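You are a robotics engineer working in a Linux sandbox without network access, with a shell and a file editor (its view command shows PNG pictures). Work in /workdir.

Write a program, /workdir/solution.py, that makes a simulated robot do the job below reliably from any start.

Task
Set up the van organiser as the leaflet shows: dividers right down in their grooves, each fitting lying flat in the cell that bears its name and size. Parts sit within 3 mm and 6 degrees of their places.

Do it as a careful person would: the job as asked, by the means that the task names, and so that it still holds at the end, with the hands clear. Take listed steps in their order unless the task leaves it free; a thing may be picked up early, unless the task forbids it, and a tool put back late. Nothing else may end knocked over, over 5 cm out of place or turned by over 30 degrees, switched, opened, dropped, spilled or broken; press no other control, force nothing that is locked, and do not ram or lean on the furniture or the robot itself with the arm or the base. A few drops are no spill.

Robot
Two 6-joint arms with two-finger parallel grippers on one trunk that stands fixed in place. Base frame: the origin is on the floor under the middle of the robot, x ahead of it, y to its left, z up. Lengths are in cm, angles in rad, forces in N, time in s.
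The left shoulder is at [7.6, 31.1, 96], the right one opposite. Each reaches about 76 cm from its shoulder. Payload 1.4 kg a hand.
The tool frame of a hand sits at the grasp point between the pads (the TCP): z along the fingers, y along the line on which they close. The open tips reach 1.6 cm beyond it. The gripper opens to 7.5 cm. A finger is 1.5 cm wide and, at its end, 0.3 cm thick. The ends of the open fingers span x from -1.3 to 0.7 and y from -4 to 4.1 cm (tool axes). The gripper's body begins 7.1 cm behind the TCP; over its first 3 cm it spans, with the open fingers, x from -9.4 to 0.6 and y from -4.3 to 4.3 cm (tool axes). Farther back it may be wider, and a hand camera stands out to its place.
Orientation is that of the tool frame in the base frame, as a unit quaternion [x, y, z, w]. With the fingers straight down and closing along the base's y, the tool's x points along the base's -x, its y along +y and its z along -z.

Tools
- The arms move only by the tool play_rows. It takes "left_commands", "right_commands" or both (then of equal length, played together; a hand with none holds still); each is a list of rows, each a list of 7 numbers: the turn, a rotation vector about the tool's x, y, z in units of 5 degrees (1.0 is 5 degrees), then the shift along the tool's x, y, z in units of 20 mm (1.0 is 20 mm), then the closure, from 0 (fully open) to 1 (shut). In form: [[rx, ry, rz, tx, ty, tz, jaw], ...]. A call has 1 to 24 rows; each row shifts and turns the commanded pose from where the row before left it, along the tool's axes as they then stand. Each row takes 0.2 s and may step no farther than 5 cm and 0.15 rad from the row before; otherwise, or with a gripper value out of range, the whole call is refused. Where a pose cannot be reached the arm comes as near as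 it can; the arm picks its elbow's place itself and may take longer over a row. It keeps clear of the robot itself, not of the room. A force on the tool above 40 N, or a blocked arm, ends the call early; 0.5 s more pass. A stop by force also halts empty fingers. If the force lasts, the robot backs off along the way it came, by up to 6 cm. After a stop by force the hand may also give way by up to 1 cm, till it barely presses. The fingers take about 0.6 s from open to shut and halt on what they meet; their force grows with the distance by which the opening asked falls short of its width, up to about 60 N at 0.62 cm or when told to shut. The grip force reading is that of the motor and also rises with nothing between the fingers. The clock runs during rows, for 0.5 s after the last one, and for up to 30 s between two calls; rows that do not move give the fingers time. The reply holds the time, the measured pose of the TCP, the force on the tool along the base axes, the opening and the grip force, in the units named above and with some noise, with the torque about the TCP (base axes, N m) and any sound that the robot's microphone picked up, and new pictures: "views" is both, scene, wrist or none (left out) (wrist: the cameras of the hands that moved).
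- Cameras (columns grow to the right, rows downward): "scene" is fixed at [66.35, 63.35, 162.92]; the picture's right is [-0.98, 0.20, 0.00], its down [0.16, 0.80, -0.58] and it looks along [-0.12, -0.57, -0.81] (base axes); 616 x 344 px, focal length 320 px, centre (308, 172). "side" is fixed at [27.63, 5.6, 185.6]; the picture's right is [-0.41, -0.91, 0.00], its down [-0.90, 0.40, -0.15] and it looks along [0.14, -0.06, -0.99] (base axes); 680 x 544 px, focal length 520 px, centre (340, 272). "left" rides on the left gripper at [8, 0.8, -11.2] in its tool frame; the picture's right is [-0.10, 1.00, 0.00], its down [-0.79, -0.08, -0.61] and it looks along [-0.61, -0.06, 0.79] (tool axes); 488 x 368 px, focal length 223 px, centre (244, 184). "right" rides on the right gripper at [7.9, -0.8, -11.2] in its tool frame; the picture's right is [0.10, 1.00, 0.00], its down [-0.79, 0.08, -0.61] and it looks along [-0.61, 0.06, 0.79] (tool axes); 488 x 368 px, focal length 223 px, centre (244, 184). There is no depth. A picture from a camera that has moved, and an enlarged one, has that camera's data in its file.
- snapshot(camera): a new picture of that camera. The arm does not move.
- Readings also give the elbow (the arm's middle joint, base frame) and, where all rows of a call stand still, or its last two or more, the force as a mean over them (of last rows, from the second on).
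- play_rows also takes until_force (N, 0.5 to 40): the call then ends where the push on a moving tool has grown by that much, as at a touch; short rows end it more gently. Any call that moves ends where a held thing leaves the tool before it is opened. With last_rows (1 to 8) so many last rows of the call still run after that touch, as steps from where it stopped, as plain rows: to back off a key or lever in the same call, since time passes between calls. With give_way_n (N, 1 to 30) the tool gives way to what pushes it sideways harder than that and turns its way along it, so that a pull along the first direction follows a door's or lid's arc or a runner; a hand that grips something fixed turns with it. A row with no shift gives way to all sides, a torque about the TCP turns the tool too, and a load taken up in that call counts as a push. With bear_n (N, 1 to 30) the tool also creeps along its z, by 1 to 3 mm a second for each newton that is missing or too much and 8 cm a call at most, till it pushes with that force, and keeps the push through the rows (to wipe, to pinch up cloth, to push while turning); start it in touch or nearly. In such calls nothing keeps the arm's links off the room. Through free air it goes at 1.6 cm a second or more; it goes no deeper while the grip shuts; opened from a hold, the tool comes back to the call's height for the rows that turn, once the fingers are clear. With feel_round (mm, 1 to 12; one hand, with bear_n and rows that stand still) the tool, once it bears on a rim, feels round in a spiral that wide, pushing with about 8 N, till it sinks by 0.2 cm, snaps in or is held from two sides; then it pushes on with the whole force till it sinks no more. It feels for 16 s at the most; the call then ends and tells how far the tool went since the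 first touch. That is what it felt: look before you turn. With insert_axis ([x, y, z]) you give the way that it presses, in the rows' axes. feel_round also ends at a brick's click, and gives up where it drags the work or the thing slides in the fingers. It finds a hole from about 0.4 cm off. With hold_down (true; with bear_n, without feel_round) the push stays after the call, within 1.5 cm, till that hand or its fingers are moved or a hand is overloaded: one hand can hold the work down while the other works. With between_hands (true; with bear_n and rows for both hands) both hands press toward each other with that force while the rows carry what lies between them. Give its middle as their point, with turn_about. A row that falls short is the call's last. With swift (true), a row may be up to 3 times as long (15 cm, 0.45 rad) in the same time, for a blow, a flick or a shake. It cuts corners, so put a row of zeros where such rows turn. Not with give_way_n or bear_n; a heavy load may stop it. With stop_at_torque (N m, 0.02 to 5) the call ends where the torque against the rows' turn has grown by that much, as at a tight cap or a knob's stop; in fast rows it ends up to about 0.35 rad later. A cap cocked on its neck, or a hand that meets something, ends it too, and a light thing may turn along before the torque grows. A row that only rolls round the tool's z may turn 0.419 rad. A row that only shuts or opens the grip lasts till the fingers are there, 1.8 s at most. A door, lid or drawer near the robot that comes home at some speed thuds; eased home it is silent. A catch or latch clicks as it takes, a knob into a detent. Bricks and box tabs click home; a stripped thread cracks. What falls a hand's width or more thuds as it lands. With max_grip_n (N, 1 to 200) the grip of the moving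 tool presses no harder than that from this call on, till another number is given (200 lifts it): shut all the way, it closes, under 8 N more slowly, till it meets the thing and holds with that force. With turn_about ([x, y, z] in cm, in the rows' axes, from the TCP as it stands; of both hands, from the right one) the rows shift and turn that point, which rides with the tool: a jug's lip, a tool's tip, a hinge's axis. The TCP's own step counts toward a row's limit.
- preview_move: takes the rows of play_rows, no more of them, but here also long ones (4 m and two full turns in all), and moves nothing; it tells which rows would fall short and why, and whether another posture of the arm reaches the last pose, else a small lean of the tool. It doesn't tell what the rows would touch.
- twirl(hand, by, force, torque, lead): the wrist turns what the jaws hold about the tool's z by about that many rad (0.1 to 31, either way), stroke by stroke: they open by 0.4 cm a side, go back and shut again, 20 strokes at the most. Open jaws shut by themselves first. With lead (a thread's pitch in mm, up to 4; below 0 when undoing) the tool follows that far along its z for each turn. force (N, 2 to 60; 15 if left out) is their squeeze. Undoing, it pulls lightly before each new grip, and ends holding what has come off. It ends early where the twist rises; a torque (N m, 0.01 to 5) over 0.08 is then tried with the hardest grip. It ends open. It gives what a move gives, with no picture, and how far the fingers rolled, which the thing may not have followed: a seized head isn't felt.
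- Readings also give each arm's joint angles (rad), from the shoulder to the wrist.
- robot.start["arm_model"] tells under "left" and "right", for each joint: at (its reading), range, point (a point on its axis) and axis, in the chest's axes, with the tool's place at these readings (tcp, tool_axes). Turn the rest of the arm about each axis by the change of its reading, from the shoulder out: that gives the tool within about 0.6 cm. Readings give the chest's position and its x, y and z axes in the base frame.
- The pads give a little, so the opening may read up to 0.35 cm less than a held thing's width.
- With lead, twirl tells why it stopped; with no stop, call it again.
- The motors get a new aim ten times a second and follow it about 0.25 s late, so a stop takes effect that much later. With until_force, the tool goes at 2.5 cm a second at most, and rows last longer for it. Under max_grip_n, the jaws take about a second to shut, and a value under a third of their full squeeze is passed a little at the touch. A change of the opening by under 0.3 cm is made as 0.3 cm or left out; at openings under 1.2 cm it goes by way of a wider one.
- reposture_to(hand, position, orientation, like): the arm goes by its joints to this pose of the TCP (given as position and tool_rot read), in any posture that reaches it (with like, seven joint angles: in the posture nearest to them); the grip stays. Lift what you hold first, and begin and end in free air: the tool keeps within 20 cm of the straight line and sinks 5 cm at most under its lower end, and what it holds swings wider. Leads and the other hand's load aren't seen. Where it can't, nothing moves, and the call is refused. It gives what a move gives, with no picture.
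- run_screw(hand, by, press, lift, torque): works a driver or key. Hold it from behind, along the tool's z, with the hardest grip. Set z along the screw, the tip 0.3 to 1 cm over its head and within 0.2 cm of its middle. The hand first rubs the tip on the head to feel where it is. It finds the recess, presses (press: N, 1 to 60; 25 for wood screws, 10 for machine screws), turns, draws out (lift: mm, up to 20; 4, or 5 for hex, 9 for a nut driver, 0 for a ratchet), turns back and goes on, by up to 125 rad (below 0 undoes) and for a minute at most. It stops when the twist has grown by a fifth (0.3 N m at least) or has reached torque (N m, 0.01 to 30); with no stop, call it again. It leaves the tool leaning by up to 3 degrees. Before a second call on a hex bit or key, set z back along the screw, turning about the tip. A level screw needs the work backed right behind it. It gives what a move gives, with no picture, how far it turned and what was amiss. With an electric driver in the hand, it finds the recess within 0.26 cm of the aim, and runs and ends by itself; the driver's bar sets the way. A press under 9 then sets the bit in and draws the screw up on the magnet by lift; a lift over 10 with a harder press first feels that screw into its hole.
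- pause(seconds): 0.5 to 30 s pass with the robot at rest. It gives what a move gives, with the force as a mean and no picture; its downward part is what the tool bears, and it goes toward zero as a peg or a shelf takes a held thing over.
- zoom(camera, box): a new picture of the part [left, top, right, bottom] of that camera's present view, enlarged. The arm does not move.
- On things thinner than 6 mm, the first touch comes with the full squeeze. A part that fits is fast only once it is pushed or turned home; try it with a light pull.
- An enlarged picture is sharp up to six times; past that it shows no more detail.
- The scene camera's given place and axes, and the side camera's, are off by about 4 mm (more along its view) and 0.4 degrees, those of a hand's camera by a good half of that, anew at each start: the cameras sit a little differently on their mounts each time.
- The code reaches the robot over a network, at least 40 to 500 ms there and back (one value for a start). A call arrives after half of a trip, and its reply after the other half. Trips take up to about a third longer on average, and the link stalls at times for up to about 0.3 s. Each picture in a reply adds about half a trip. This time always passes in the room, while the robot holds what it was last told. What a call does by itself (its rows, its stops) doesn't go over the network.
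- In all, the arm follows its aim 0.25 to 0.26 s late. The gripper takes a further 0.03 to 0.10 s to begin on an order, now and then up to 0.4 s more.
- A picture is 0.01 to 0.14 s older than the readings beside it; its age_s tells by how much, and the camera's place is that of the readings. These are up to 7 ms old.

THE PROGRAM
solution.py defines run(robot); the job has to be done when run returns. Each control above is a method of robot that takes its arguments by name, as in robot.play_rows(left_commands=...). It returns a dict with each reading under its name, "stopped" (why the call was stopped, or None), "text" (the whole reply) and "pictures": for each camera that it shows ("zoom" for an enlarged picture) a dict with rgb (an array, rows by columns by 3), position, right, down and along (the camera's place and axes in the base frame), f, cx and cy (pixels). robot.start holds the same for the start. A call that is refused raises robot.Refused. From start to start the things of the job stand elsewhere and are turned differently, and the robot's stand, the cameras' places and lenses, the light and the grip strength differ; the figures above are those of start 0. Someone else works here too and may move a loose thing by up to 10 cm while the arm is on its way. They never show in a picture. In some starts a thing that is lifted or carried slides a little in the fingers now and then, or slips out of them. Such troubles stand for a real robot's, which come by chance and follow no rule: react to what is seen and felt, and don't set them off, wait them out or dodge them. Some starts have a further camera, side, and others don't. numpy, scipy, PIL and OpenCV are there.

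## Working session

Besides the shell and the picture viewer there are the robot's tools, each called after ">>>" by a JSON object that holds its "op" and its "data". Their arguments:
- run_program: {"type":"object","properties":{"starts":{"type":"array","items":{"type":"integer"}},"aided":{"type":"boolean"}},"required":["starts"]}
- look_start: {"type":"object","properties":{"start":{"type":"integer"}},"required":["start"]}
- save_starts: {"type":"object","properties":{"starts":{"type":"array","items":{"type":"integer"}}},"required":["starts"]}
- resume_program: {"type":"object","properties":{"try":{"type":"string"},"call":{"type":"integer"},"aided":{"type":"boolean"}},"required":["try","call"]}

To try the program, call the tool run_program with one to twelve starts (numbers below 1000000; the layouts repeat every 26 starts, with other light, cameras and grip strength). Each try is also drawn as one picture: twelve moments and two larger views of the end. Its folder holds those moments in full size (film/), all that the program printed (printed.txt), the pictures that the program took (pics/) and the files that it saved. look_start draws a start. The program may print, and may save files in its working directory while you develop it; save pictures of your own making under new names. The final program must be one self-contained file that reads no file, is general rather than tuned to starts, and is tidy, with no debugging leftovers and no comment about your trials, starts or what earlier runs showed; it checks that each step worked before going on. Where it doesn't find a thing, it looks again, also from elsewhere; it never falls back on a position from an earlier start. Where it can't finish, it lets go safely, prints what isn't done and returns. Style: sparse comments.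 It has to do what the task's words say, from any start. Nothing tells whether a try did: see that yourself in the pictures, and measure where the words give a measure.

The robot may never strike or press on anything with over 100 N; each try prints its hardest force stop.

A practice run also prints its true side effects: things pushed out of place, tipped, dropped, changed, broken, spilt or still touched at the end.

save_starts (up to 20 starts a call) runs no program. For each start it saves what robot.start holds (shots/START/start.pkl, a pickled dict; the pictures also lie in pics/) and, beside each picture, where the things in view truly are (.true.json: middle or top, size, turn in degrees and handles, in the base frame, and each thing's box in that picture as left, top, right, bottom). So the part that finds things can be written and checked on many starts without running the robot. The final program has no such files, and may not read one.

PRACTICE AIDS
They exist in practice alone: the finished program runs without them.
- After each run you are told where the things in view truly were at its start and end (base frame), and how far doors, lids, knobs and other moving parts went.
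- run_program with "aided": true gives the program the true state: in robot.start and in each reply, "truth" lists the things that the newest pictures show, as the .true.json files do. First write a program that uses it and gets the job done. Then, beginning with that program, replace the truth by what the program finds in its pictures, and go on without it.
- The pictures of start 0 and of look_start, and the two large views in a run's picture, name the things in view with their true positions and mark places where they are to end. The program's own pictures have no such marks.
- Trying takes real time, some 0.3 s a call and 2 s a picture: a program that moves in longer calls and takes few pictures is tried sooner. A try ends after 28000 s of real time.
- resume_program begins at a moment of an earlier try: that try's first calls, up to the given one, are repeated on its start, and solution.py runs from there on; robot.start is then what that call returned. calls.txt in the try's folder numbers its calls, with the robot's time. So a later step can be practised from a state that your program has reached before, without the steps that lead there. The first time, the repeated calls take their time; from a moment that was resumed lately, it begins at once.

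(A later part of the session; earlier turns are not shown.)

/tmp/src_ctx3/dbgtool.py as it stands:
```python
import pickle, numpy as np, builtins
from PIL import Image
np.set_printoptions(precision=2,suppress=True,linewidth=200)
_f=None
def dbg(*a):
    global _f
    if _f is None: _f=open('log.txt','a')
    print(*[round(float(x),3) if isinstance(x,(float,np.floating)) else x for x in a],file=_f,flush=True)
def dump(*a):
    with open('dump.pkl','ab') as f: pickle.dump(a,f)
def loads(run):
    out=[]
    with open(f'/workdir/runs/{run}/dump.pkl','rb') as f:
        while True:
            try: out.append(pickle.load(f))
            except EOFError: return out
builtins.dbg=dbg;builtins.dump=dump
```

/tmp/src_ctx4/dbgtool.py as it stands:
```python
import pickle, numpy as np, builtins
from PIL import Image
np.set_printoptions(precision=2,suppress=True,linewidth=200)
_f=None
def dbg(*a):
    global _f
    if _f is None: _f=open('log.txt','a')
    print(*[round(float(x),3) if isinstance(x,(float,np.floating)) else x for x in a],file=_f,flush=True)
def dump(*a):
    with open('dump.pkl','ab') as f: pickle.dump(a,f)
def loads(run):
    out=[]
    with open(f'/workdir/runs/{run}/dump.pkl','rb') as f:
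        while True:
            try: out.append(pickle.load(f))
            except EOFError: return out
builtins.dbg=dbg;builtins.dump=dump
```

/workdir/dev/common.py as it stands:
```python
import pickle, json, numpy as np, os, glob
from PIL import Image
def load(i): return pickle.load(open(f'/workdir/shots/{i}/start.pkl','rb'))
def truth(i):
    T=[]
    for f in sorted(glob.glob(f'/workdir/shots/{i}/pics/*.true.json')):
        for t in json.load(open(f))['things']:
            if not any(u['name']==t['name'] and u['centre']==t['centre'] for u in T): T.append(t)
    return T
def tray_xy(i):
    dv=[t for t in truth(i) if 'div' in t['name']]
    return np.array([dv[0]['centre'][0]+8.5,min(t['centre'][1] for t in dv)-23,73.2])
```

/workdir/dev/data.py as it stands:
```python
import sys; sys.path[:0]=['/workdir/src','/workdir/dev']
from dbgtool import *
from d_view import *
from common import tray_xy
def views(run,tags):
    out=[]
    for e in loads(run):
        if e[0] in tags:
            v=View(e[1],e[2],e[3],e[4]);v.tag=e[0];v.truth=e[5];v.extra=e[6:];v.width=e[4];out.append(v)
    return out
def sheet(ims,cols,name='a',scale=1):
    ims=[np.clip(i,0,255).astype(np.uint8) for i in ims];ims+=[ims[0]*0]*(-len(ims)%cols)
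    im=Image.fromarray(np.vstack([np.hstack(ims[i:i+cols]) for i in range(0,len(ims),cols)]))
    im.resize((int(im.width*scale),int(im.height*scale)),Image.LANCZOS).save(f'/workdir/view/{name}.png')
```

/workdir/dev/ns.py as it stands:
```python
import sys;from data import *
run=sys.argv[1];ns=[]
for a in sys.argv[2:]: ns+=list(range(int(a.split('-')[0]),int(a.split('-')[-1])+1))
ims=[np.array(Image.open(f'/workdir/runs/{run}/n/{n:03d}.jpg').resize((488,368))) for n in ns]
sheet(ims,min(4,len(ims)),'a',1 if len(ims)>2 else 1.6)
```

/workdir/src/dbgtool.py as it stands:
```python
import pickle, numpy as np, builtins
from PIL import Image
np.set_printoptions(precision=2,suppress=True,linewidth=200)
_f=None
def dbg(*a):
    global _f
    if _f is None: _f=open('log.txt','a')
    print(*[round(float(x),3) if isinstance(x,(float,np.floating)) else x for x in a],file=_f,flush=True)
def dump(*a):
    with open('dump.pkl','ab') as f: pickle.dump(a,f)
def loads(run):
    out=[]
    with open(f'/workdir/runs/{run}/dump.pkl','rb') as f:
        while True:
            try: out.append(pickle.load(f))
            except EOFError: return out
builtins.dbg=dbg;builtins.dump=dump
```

```bash
cd /workdir; sed -n '436,446p' runs/018_start3/log.txt | cut -c1-190;  sed -n '139,147p' runs/018_start3/log.txt | cut -c1-190; echo; sed -n '150,177p;530,535p;598,646p' runs/018_start7/log.txt | cut -c1-190; sed -n 703p runs/018_start3/log.txt | cut -c1-1500
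```

```text
PUT tee 15 right 5.3 from [ 15.6 -36.7   0.8] to [-15.2  18.2   1. ] w 1.93 z [ 0.39 -0.56 -0.73] 1993.0
      look right no tray  
    133 home tee 15 0.67 d [-1.3  1.6  0.1 -0.6  0.3 -0. ] ERR [ 2.1 -1.8  0.1] yaw 0.3 tilt 19/19
      look right no tray  
    134 home tee 15 0.66 d [ 0.1  1.2 -2.1 -0.7 -0.9 -0.8] ERR [ 2.1 -2.4 -1.9] yaw -0.7 tilt 20/19
    at [ 0.5 -0.3  0.2  0.2 -0.1  0.2]
    shut 1.8 1.93 [ 1.6 -0.6  0.7  0.2 -0.   0.2]
      look right no tray [  0   0  83 111] 
MOVED large cross [ 4.8 12.   1.7] -> [ 4.  12.9  1.7] 0 -180.0
MOVED small cross [ -5.3 -11.9   1.4] -> [ -6.  -11.1   1.4] 0 90.0
MOVED large coupling [  4.8 -15.1   1.7] -> [  4.2 -14.7   1.7] 22 180.0
    slot 2.3 [ 0.6 -0.4  2.1] [-0.3 -0.7  0.4] [-11.7, 10.8, -0.1] ERR [-0.9 -0.5 -0.5] yaw -0.0 tilt 1/1 tray [-0.  -0.5] 0.3/0
      look left [0.97 0.51 0.58] [206 211 342 353] 
    36 grip divider 0.94 d [0.4 0.  0.1 0.  0.2 0. ] ERR [-0.6  0.   0.2] yaw -0.0 tilt 1/0 tray [-0.8 -0.7] 0.1/0
    ends [-0.24  0.11 15.77 -0.25 -0.1  16.54]
      look left [-1.89  3.56 -1.72] [186 187 284 288] 
      look left [ 4.02 -3.08  0.36] [296 298 399 410] 
    37 inspect divider 0.72 d [ 0.4 -0.8  4.  -0.7 -0.4  0.3] ERR [-2.3 -1.7  4. ] yaw 0.4 tilt 1/0 tray [-3.2 -0.9] 0.1/0
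    38 inspect divider 0.72 d [ 0.4 -0.8  4.  -0.7 -0.4  0.3] ERR [-2.3 -1.7  4. ] yaw 0.4 tilt 1/0 tray [-3.2 -0.9] 0.1/0
PUT divider right 0.1 from [-5.4 -6.3  2.6] to [-5.5 -6.2  2.2] w 0.2 z [ 0.18 -0.01 -0.98] 675.9

    39 home divider 0.88 d [-0.1 -1.5 -0.1 -1.1 -0.  -0.3] ERR [-0.9 -0.5  2.5] yaw -0.2 tilt 1/0
      look left no tray [ 14  14  95 110] 
    40 home divider 0.88 d [-0.1  0.1 -0.1 -1.4 -0.   0. ] ERR [-1.  -0.4  2.4] yaw -0.2 tilt 2/0
    at [ 0.3 -0.3 -0.   0.  -0.2 -0.2]
    shut 0.16 0.2 [-0.1  0.2  0.1  0.  -0.4 -0.2]
      look left [ 0.69 -0.94  0.19] [254 254 357 379] 
    41 grip divider 0.75 d [ 1.7  0.1 -1.1  0.  -0.3 -0. ] ERR [-1.1  0.2 -0.1] yaw -0.8 tilt 1/2 tray [-0.2  0.1] 0.2/0
      look left [-0.71 -0.1  -0.44] [201 201 338 346] 
    42 grip divider 0.82 d [ 0.4  0.   0.2  0.  -0.2 -0. ] ERR [ 0.4 -0.   0.9] yaw -0.7 tilt 5/5 tray [0.7 0.3] 0.3/0
    slot 0.4 [ 0.5 -1.2  2.1] [ 0.1 -0.1  0. ] [-2.9, 3.0, 2.3] ERR [ 0.3  0.8 -0.9] yaw -0.8 tilt 5/5 tray [0.7 0.3] 0.3/0
    slot 0.42 [ 4.  -3.4  0.8] [ 0.4 -0.6 -0.4] [8.8, -6.7, -2.3] ERR [0.4 0.9 0. ] yaw -0.7 tilt 6/6 tray [0.7 0.3] 0.3/0
TROUBLE placing divider the divider is not in its groove
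      look left [ 0.36 -0.17  0.52] [254 254 357 385] 
    43 grip divider 0.82 d [0.1 0.  0.5 0.  0.  0. ] ERR [ 0.2 -0.5  0.8] yaw -0.8 tilt 1/2 tray [ 0.1 -0. ] 0.2/0
      look left [-0.53  0.16 -0.56] [201 202 338 345] 
    44 grip divider 0.82 d [-0.   0.   0.   0.  -0.2 -0. ] ERR [ 0.5 -0.1  1.2] yaw -0.5 tilt 5/5 tray [0.7 0.5] 0.4/0
    slot 0.4 [ 1.1 -1.   0.8] [ 0.1 -0.4 -0.3] [0.9, 0.5, 2.8] ERR [-0.2  0.3  1.1] yaw -0.4 tilt 5/5 tray [0.7 0.5] 0.4/0
    slot 0.42 [ 1.2 -0.7  1. ] [-0.   0.1 -0.2] [1.2, 0.6, -4.3] ERR [0.9 0.6 1.7] yaw -0.4 tilt 5/5 tray [0.7 0.5] 0.4/0
    slot 1.3 [ 1.2 -0.4  3.6] [-0.  -0.  -0.1] [-0.4, 2.1, 3.8] ERR [ 0.3 -0.2  0.6] yaw -0.5 tilt 5/5 tray [0.7 0.5] 0.4/0
    slot 2.3 [1.  0.2 1.3] [ 0.  -0.5  0.5] [-13.3, 10.6, 1.6] ERR [0.5 0.9 0.5] yaw -0.0 tilt 1/3 tray [0.7 0.5] 0.4/0
      look left [ 0.45 -0.23  0.5 ] [132 134 261 278] 
    45 grip divider 0.83 d [ 0.3 -0.   0.2  0.   0.4  0. ] ERR [1.1 0.9 1.3] yaw 0.1 tilt 0/2 tray [0.7 0.5] 0.3/0
    ends [-0.25 -0.17 15.1  -0.25 -0.53 15.46]
      look left [0.94 1.82 0.  ] [161 163 252 255] 
      look left [ 0.92 -1.4  -0.35] [293 293 405 405] 
    46 inspect divider 0.94 d [ 0.8 -0.1  1.5 -0.2  0.   0.2] ERR [-0.6 -0.5  1.5] yaw 0.3 tilt 0/0 tray [-1.  -0.2] 0.1/0
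    47 inspect divider 0.94 d [ 0.8 -0.1  1.5 -0.2  0.   0.2] ERR [-0.6 -0.5  1.5] yaw 0.3 tilt 0/0 tray [-1.  -0.2] 0.1/0
DONE divider 1 656.5
DONE divider 0 1821.7
      look right [ 1.1   1.33 -0.18] [175 175 239 239] 
      look right [-5.44 -3.02 -1.95] [115 119 240 244] 
    161 inspect divider 0.85 d [ 0.1 -1.7  2.8  0.4  0.   0.1] ERR [4.2 0.3 2.8] yaw 0.4 tilt 0/0 tray [3.3 2.2] 0.2/0
    162 inspect divider 0.85 d [ 0.1 -1.7  2.8  0.4  0.   0.1] ERR [4.2 0.3 2.8] yaw 0.4 tilt 0/0 tray [3.3 2.2] 0.2/0
PUT divider right 0.2 from [-4.9 -6.3  2.5] to [-4.9 -6.1  2.2] w 0.2 z [ 0.37  0.01 -0.93] 1832.5
DONE divider 0 2011.2
      look right [-0.14 -0.56 -0.57] [101 101 187 188] 
      look right [-4.11 -2.99 -0.56] [124 124 232 232] 
    184 inspect divider 0.86 d [-0.2 -1.9  2.5  0.6 -0.1  0. ] ERR [3.2 1.2 2.5] yaw 0.4 tilt 1/0 tray [4.8 2.8] 0.3/0
    185 inspect divider 0.86 d [-0.2 -1.9  2.5  0.6 -0.1  0. ] ERR [3.2 1.2 2.5] yaw 0.4 tilt 1/0 tray [4.8 2.8] 0.3/0
PUT divider left 0.9 from [ 5.2 -3.1  2.5] to [ 5.2 -2.9  2.2] w 0.2 z [ 0.72  0.01 -0.69] 2036.3
      look left no tray [14 14 88 91] 
    186 home divider 0.70 d [ 0.  -0.   0.   0.   0.   0.1] ERR [3.3 1.2 2.6] yaw 0.4 tilt 1/0 tray [4.8 2.8] 0.3/0
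      look left no tray [ 2  2 70 78] 
    187 home divider 0.67 d [ 0.   0.2  0.  -0.   0.   0. ] ERR [3.3 1.3 2.6] yaw 0.5 tilt 1/0 tray [4.8 2.8] 0.3/0
    at [-5.1 -1.  -1.6  0.2 -0.6 -0.4]
    shut 0.16 0.2 [-5.2 -1.  -1.5  0.2 -0.6 -0.3]
      look left no tray [ 1  1 70 77] 
      look left no tray [17 17 84 91] 
    188 grip divider 0.92 d [ 1.4  0.  -1.8  0.   0.2  0. ] ERR [5.  1.  0.5] yaw 0.5 tilt 1/1 tray [5.8 2.8] 0.3/0
      look left no tray [ 7  7 76 82] 
    189 grip divider 0.85 d [ 0.8  0.  -0.5  0.  -0.5  0. ] ERR [5.4 0.7 1. ] yaw -0.5 tilt 5/5 tray [5.8 2.8] 0.3/0
    slot 0.4 [ 0.4  1.5 -2.1] [ 0.4 -0.4 -0.6] [-9.4, 7.8, 0.0] ERR [5.  0.9 0.2] yaw -0.6 tilt 5/5 tray [5.8 2.8] 0.3/0
    slot 0.42 [2.7 2.4 0.5] [-0.3 -0.2 -0.5] [-2.2, 3.3, -3.9] ERR [5.1 1.  1.4] yaw -0.1 tilt 5/5 tray [6.8 2.8] 0.3/0
    slot 1.3 [3.8 1.4 5.3] [-0.1 -0.7 -0.5] [3.2, -1.0, 2.2] ERR [4.5 0.9 0.8] yaw -0.3 tilt 6/6 tray [6.8 2.8] 0.3/0
    slot 2.3 [ 9.5 -2.5 18.2] [-0.3 -3.  -0.7] [-15.6, 9.6, 4.2] ERR [ 4.9  0.3 -0.5] yaw 0.1 tilt 3/3 tray [6.8 2.8] 0.3/0
      look left no tray [ 0  0 69 75] 
    190 grip divider 0.86 d [ 1.8  0.   1.6  0.  -0.2  0. ] ERR [6.6 0.3 1.2] yaw 0.1 tilt 3/3 tray [6.8 2.8] 0.3/0
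    ends [ 9.14 -2.56 32.61  8.99 -1.33 37.84]
TROUBLE placing divider the divider is not in its groove
      look left no tray [19 19 91 96] 
    191 grip divider 0.83 d [-0.7  0.  -0.6  0.   0.3  0. ] ERR [6.3 0.9 0.3] yaw -0.5 tilt 1/1 tray [6.8 2.8] 0.3/0
      look left no tray [ 2  2 71 77] 
    192 grip divider 0.84 d [ 0.1  0.  -1.2  0.  -0.   0. ] ERR [6.7 1.  0.5] yaw 0.3 tilt 5/5 tray [6.8 2.8] 0.3/0
    slot 0.4 [ 0.3 -0.4  0.2] [ 0.4 -0.5 -0.4] [1.9, -0.7, 2.2] ERR [ 5.8  0.8 -0.4] yaw 0.3 tilt 6/6 tray [6.8 2.8] 0.3/0
    slot 0.42 [ 0.6 -0.6 -0.3] [ 0.1 -0.2 -0.2] [9.3, -4.6, -4.2] ERR [6.1 0.6 0.6] yaw -0.6 tilt 5/5 tray [6.8 2.8] 0.3/0
    slot 1.3 [ 1.6 -0.9  7.3] [-0.  -0.4 -0.2] [-4.0, 3.0, 3.5] ERR [6.3 0.4 0.6] yaw -0.5 tilt 5/5 tray [6.8 2.8] 0.3/0
TROUBLE placing divider the divider is not in its groove
      look left no tray [20 20 92 97] 
    193 grip divider 0.84 d [0.3 0.  0.9 0.  0.1 0. ] ERR [6.9 0.6 0.9] yaw -0.2 tilt 1/0 tray [7.8 2.8] 0.3/0
      look left no tray [ 3  3 72 78] 
    194 grip divider 0.81 d [ 0.3  0.  -1.1  0.  -0.1 -0. ] ERR [7.1 1.6 0.8] yaw -0.1 tilt 5/5 tray [7.8 2.8] 0.3/0
    slot 0.4 [-0.3  0.1  0.7] [ 0.3 -0.2 -0.2] [2.9, -2.0, 3.7] ERR [ 6.3  0.2 -0.2] yaw 0.3 tilt 5/5 tray [7.8 2.8] 0.3/0
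    slot 0.42 [ 0.6 -0.3  0.1] [-0.2 -0.2 -0.1] [7.6, -3.2, -4.1] ERR [7. 1. 1.] yaw -0.4 tilt 5/5 tray [7.8 2.8] 0.3/0
    slot 1.3 [ 1.7 -1.4  6.5] [ 0.1 -0.4 -0.2] [0.5, 1.6, 3.6] ERR [ 6.4  0.8 -0.2] yaw -0.6 tilt 5/5 tray [7.8 2.8] 0.3/0
    slot 2.3 [ 1.4 -1.6  1.8] [-0.1 -0.2  0.1] [-16.3, 10.1, 1.0] ERR [ 7.8  1.5 -0.2] yaw 0.3 tilt 0/1 tray [7.8 2.8] 0.3/0
      look left no tray [ 0  0 60 73] 
    195 grip divider 0.93 d [ 0.   0.   1.7  0.  -0.1  0. ] ERR [7.6 1.7 1. ] yaw 0.3 tilt 0/1 tray [7.8 2.8] 0.3/0
    ends [-0.84 -1.34 15.77 -0.84 -1.41 16.19]
      look left [ 7.2   3.33 -0.54] [132 133 229 230] 
      look left [-0.08 -0.84 -0.38] [124 125 194 200] 
    196 inspect divider 0.86 d [-0.7 -0.4  0.4 -0.5  0.1 -0.3] ERR [0.3 0.5 0.4] yaw -0.2 tilt 1/0 tray [0.5 0.9] 0.1/0
    197 inspect divider 0.86 d [-0.7 -0.4  0.4 -0.5  0.1 -0.3] ERR [0.3 0.5 0.4] yaw -0.2 tilt 1/0 tray [0.5 0.9] 0.1/0
DONE divider 1 2175.1
STOP right None "clock: 3027.7\nleft_position: [21.95, 46.93, 100.62]\nleft_tool_rot: [-0.009, 1.0, -0.003, 0.005]\nleft_wrist_force: [0.1, 0.4, -0.2]\nleft_mean force: [-0.21, 0.09, -0.14]\nleft_torque: [0.05, -0.01, -0.02]\nleft_gripper_width: 0.0\nleft_grip_force: 42.7\nleft_joint angles: [-0.703, -0.026, 0.0, 1.745, 1.417, 1.56, -0.686]\nleft_elbow: [7.0, 30.8, 122.4]\nright_position: [55.27, -11.66, 77.14]\nright_tool_rot: [-0.016, 0.995, 0.071, 0.065]\nright_wrist_force: [2.5, 0.4, -0.4]\nright_mean force: [0.64, 0.28, 0.26]\nright_torque: [-0.03, 0.02, 0.01]\nright_gripper_width: 3.42\nright_grip_force: 0.0\nright_joint angles: [0.302, 1.321, 0.0, 0.539, 1.119, 1.47, 0.278]\nright_elbow: [32.3, -21.81, 102.49]\nright hand out of reach, approached as far as the arm can: row 1 (row 1: the arm can't take that pose from this posture; short by 0.0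 cm and 0.087 rad)\nright joints allow a turn about the tool's z of: [1.745," [0.3  1.32 0.55 1.11 1.47 0.28] [0.31 1.41 0.51 1.13 1.53 0.28]
```

```bash
cd /workdir; sed -n '296,352p' runs/018_start7/log.txt | cut -c1-170 | grep -v "    at \|shut"; cd dev; python3 ns.py 018_start7 $(sed -n '296,324p' ../runs/018_start7/log.txt | grep -o "^ *[0-9]* \(grip\|home\|inspect\)" | awk '{print $1}' | head -8)
```

```text
PUT elbow 22 right 3.4 from [-13.7 -26.    1.2] to [ 3.6 -6.7  1.7] w 2.596 z [-0.05  0.61 -0.79] 1089.2
      look right no tray [ 20  20 104 128] 
    89 home elbow 22 0.90 d [ 1.  -0.5  0.3 -0.1 -0.4  0.1] ERR [ 0.2 -1.2 -0.7] yaw -0.0 tilt 0/0
      look right no tray [  0   0  94 123] 
    90 home elbow 22 0.89 d [-0.1  0.2 -0.1 -0.  -0.1  0. ] ERR [ 0.1 -1.3 -0.7] yaw 0.0 tilt 0/0
      look right [-1.34 -1.57  0.61] [ 52  52 117 135] 
    91 grip elbow 22 0.78 d [0.3 0.3 0.4 0.1 0.2 0. ] ERR [2.3 0.  0.1] yaw -0.7 tilt 1/1 tray [ 1.7 -0.1] 0.2/0
      look right [ 1.41 -0.32  0.22] [ 33  33  89 101] 
    92 grip elbow 22 0.78 d [-0.   0.  -0.1 -0.1 -0.1  0.3] ERR [ 1.2  0.2 -0.1] yaw -0.5 tilt 1/1 tray [ 0.4 -0. ] 0.2/0
    down [ 1.5  0.3 -0.5  0.2 -1.4 -0.1] [4.0, -0.3, 0.5]
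      look right [-1.12  0.49 -0.76] [239 239 323 323] 
    93 inspect elbow 22 0.94 d [ 1.9  0.4 -0.9  0.1  0.2 -0.2] ERR [ 1.6  0.  -1. ] yaw -0.0 tilt 0/0 tray [ 0.9 -0.5] 0.2/0
PUT elbow 22 right 4.2 from [ 3.9 -6.5  1.6] to [ 3.7 -6.6  1.7] w 2.596 z [ 0.63  0.09 -0.77] 1145.3
      look right [ 0.34 -0.91  0.12] [ 44  44 120 124] 
    94 home elbow 22 0.94 d [ 0.4 -0.1  0.2 -0.5 -0.3  0.2] ERR [ 1.9  0.8 -0.7] yaw 0.2 tilt 0/0 tray [0.9 0.4] 0.1/0
      look right no tray [17 17 80 85] 
    95 home elbow 22 0.80 d [-1.5 -0.6 -0.2 -0.3 -0.3  0. ] ERR [ 0.4  0.2 -0.8] yaw 0.2 tilt 1/0 tray [0.9 0.4] 0.1/0
      look right [-1.63  0.59 -1.08] [ 48  48 110 128] 
    96 grip elbow 22 0.72 d [ 0.1  0.3  0.1  0.3  0.3 -0.1] ERR [ 2.7  0.4 -0.2] yaw -1.0 tilt 2/2 tray [ 2.5 -0. ] -0.1/0
      look right no tray [  5  40  57 104] 
    97 grip elbow 22 0.64 d [-0.1 -0.  -0.  -0.1 -0.2  0.2] ERR [ 0.3  0.1 -2.3] yaw 0.1 tilt 1/2 tray [ 2.5 -0. ] -0.1/0
    down [ 0.1 -0.5  1.5  0.1 -0.2 -0.1] [-2.2, -0.4, 2.8]
      look right [-0.36  0.04 -0.53] [236 239 321 324] 
    98 inspect elbow 22 0.93 d [ 4.4  1.4 -0.9  0.1  0.3 -3.2] ERR [ 2.4 -0.4 -1. ] yaw -0.2 tilt 0/0 tray [ 2.1 -0.2] 0.1/0
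PUT elbow 22 right 4.5 from [ 4.2 -6.4  1.6] to [ 3.8 -6.5  1.7] w 2.596 z [ 0.63  0.05 -0.77] 1187.2
      look right [ 1.02 -0.82 -0.2 ] [ 48  48 116 124] 
    99 home elbow 22 0.93 d [ 0.3 -0.   0.1 -0.5 -0.5  0.2] ERR [ 1.8  0.2 -0.6] yaw 0.1 tilt 0/0 tray [1.  0.3] 0.2/0
      look right no tray [12 12 73 76] 
    100 home elbow 22 0.79 d [ 0.8  0.3  0.  -0.4 -0.3 -0.1] ERR [ 2.5  0.5 -0.4] yaw 0.1 tilt 1/0 tray [1.  0.3] 0.2/0
      look right [ 0.87  0.53 -0.19] [ 68  68 131 149] 
    101 grip elbow 22 0.80 d [-0.8  0.1 -0.4  0.4  0.1  0.1] ERR [ 1.3  0.6 -0.5] yaw -0.6 tilt 1/1 tray [0.5 0.2] 0.1/0
      look right [0.38 0.06 0.89] [35 35 85 98] 
    102 grip elbow 22 0.79 d [-0.1  0.   0.  -0.   0.1  0.2] ERR [ 1.7  0.4 -0.8] yaw -0.5 tilt 0/1 tray [0.6 0.3] 0.1/0
    down [-0.3 -0.2  1.2  0.1 -0.2 -0. ] [7.8, 2.8, 0.9]
      look right [-0.99  0.67 -0.62] [242 242 328 328] 
    103 inspect elbow 22 0.96 d [ 0.9 -2.3 -1.   0.2  0.2 -1.4] ERR [ 1.4  0.1 -1.1] yaw -0.3 tilt 0/0 tray [ 1.1 -0.4] 0.2/0
PUT elbow 22 right 4.0 from [ 3.8 -6.8  1.6] to [ 3.7 -6.5  1.7] w 2.596 z [ 0.62  0.01 -0.78] 1227.2
      look right [-1.06 -1.55 -0.15] [ 38  38 113 119] 
    104 home elbow 22 0.96 d [ 0.2 -0.1  0.2 -0.7 -0.5  0.2] ERR [ 2.8  1.6 -0.7] yaw -0.1 tilt 1/0 tray [2.3 1.2] 0.1/0
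      look right [-3.08 -1.15 -1.  ] [ 36  36 104 107] 
    105 home elbow 22 0.79 d [ 0.6 -0.1  0.1 -0.5  0.3  0.1] ERR [ 6.1  2.5 -0.6] yaw 0.1 tilt 1/0 tray [5.  2.1] 0.1/0
      look right [3.04 2.46 0.45] [ 54  54 118 135] 
    106 grip elbow 22 0.68 d [-2.1 -0.2 -1.6  0.6 -0.4  0.4] ERR [ 4.4 -0.3 -0.7] yaw -0.7 tilt 1/2 tray [ 2.4 -0. ] 0.2/0
      look right [1.37 0.26 1.06] [ 46  46 103 114] 
    107 grip elbow 22 0.81 d [-0.4  0.1  0.2  0.1  0.1  0.1] ERR [ 3.6 -0.1 -0.6] yaw -0.6 tilt 1/2 tray [ 1.6 -0.1] 0.2/0
    down [ 0.3 -0.   0.2  0.3 -0.1 -0.3] [2.8, 2.1, 1.7]
      look right [ 0.49  0.33 -0.36] [240 240 324 324] 
    108 inspect elbow 22 0.94 d [-0.9  0.5 -0.9  0.   0.3  0.3] ERR [ 1.7  0.2 -1. ] yaw -0.5 tilt 0/0 tray [ 0.8 -0.5] 0.2/0
DONE elbow 22 5 1270.5
```

View /workdir/view/a.png

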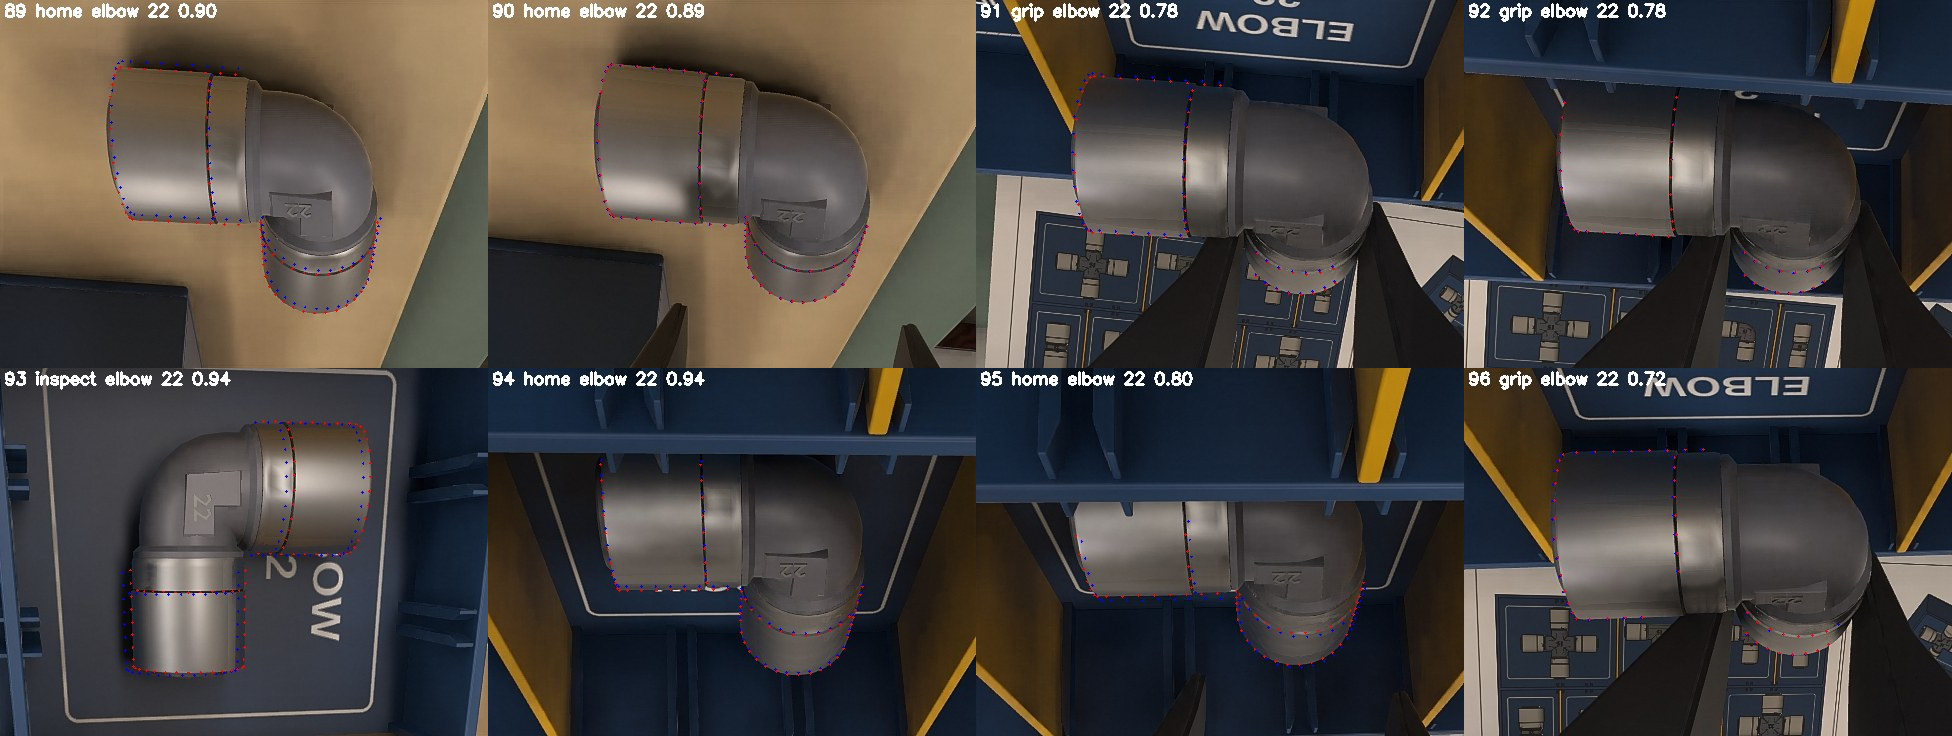

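```bash
cd /workdir; sed -n '374,402p;466,500p' runs/018_start7/log.txt | cut -c1-170 | grep -v "  look\|cover"; sed -n '227,236p' runs/018_start3/log.txt | cut -c1-170; ls runs/018_start3/pics | wc -l; ls runs/018_start3/pics | sed -n '300,310p'
```

```text
PUT cross 15 right 1.9 from [ -1.  -25.7   1. ] to [ -5.2 -12.5   1.4] w 1.93 z [ 0.24  0.02 -0.97] 1332.3
    117 home cross 15 0.77 d [ 0.9  0.  -0.6 -0.2 -0.2  0.3] ERR [ 0.2 -1.  -0.9] yaw 0.0 tilt 0/0
    118 home cross 15 0.67 d [ 0.  -0.7  0.2 -0.1 -0.   0. ] ERR [ 0.9 -0.9 -0.7] yaw 0.0 tilt 0/0
    at [-0.3 -0.   0.2 -0.   0.  -0.1]
    shut 1.79 1.93 [-0.4 -0.3  0.8  0.1 -0.2 -0.1]
STOP right stopped in row 7 (right hand): the held thing left the tool; the commanded pose is now the measured one "clock: 1349.4\nleft_position: [22.06, 47.5, 100.6]\nle
TROUBLE cross 15 the arm was stopped
    stray cross 15 [ -1.  -25.5   1.4] 0.601 [ -0.87 -25.37   1.17]
    stray cross 15 [ -1.  -20.5   1.4] 0.604 [ -0.87 -25.58   1.29]
    stray cross 15 [  4.  -25.    1.4] 0.611 [ -0.87 -25.39   1.3 ]
    stray cross 15 [ -0.5 -30.5   1.4] 0.607 [ -0.71 -25.44   1.12]
    119 inspect cross 15 0.88 d [ 0.1 -1.6 -3.8 -0.1  1.2 -0.8] ERR [-0.4 -1.5 -0.8] yaw 0.1 tilt 1/0
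PUT cross 15 right 2.0 from [ -0.8 -25.6   0.9] to [ -5.3 -12.4   1.4] w 1.93 z [ 0.3   0.02 -0.95] 1387.5
PUT coupling 15 left 6.8 from [18.6 32.4 -0.4] to [-14.5   7.    1. ] w 1.93 z [ 0.7  -0.29 -0.66] 1612.7
    143 home coupling 15 0.71 d [-0.8  1.   0.4  0.  -0.5  0.5] ERR [ 1.4 -0.8 -1.4] yaw 0.2 tilt 1/0
    144 home coupling 15 0.71 d [ 1.6  0.4 -1.6  0.  -0.4 -0.2] ERR [-0.3 -0.5 -3. ] yaw -0.1 tilt 0/0
    at [ 0.5 -0.9  0.1 -0.3 -0.   0.3]
    shut 1.83 1.93 [ 0.6 -1.   0.1 -0.3  0.   0.4]
    145 grip coupling 15 0.84 d [-12.3   0.8   2.7   0.3   0.9  -0. ] ERR [  1.9 -11.   -0.3] yaw 0.2 tilt 1/1
    146 grip coupling 15 0.77 d [-0.4 -0.2 -0.1 -0.1 -0.1  0.5] ERR [  2.7 -12.   -0.9] yaw 0.2 tilt 0/2
    down [-0.3  0.7  0.5 -0.5  0.1  0.1] [1.8, 0.5, 3.5]
    147 inspect coupling 15 0.43 d [ -2.8  -3.    0.3 -10.7  -9.2   1.9] ERR [  3.6 -13.9  -0. ] yaw 2.8 tilt 9/0
    148 inspect coupling 15 0.43 d [ -2.8  -3.    0.3 -10.7  -9.2   1.9] ERR [  3.6 -13.9  -0. ] yaw 2.8 tilt 9/0
    stray coupling 15 [-14.5   8.5   1.4] 0.586 [-14.36   8.44   1.36]
    stray coupling 15 [-14.    3.5   1.4] 0.577 [-14.37   8.41   1.22]
    stray coupling 15 [ 7.5 -9.5  0.2] 0.0 [11.46 -8.7   2.06]
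    stray coupling 15 [-15.   13.5   1.4] 0.583 [-14.32   8.24   1.23]
    149 inspect coupling 15 0.96 d [ 1.8 -1.5 -4.2 -1.9 -8.3 -0.7] ERR [ 0.3  0.8 -0.8] yaw 0.5 tilt 0/0
PUT coupling 15 left 1.8 from [-14.5   8.3   0.9] to [-5.3 14.7  1.4] w 1.93 z [ 0.03 -0.1  -0.99] 1696.0
PUT cross 22 left 4.8 from [-12.9 -40.2   1.4] to [ 1.5 36.   1.3] w 2.596 z [ 0.37 -0.79 -0.5 ] 1005.6
      look left no tray  
    65 home cross 22 0.80 d [-2.2  0.9 -1.9  0.1  0.2 -0.1] ERR [-2.7 -0.5 -0.7] yaw -0.1 tilt 0/0
      look left no tray  
    66 home cross 22 0.71 d [-0.4 -0.3  0.2 -0.7  0.  -0.6] ERR [-2.9 -1.  -0.5] yaw -0.6 tilt 1/0
    at [-1.5 -0.3 -0.  -0.2 -0.  -0.1]
    shut 2.46 2.596 [-1.3 -0.3 -0.  -0.2 -0.  -0.1]
      look left no tray [  0   0  25 226] MISSING
TROUBLE placing cross 22 the tray has moved
      look left [ 2.93  1.94 -0.14] [311 315 429 444] 
1108
1312_zoom.png
1314_left.json
1314_left.png
1315_zoom.json
1315_zoom.png
1320_right.json
1320_right.png
1321_zoom.json
1321_zoom.png
1327_right.json
1327_right.png
```

```bash
cd /workdir/dev; python3 - <<'EOF'
from data import *
ims=[np.array(Image.open(f'/workdir/runs/{r}/n/{n:03d}.jpg').resize((488,368))) for r,ns in (('018_start7',(143,144,145,146)),('018_start3',(196,201,203,205,206,213,216))) for n in ns]
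import glob
fs=sorted(glob.glob('/workdir/runs/018_start3/pics/*_left.png'),key=lambda f:int(f.split('/')[-1].split('_')[0]))
calls={int(l.split()[0]):float(l.split()[1]) for l in open('/workdir/runs/018_start3/calls.txt')}
f=[f for f in fs if 1005<calls.get(int(f.split('/')[-1].split('_')[0]),0)<1080];print(f)
ims.append(np.array(Image.open(f[2]).convert('RGB').resize((488,368))))
sheet(ims,4)
EOF
```

```text
['/workdir/runs/018_start3/pics/441_left.png', '/workdir/runs/018_start3/pics/444_left.png', '/workdir/runs/018_start3/pics/447_left.png', '/workdir/runs/018_start3/pics/452_left.png', '/workdir/runs/018_start3/pics/460_left.png', '/workdir/runs/018_start3/pics/464_left.png']
```

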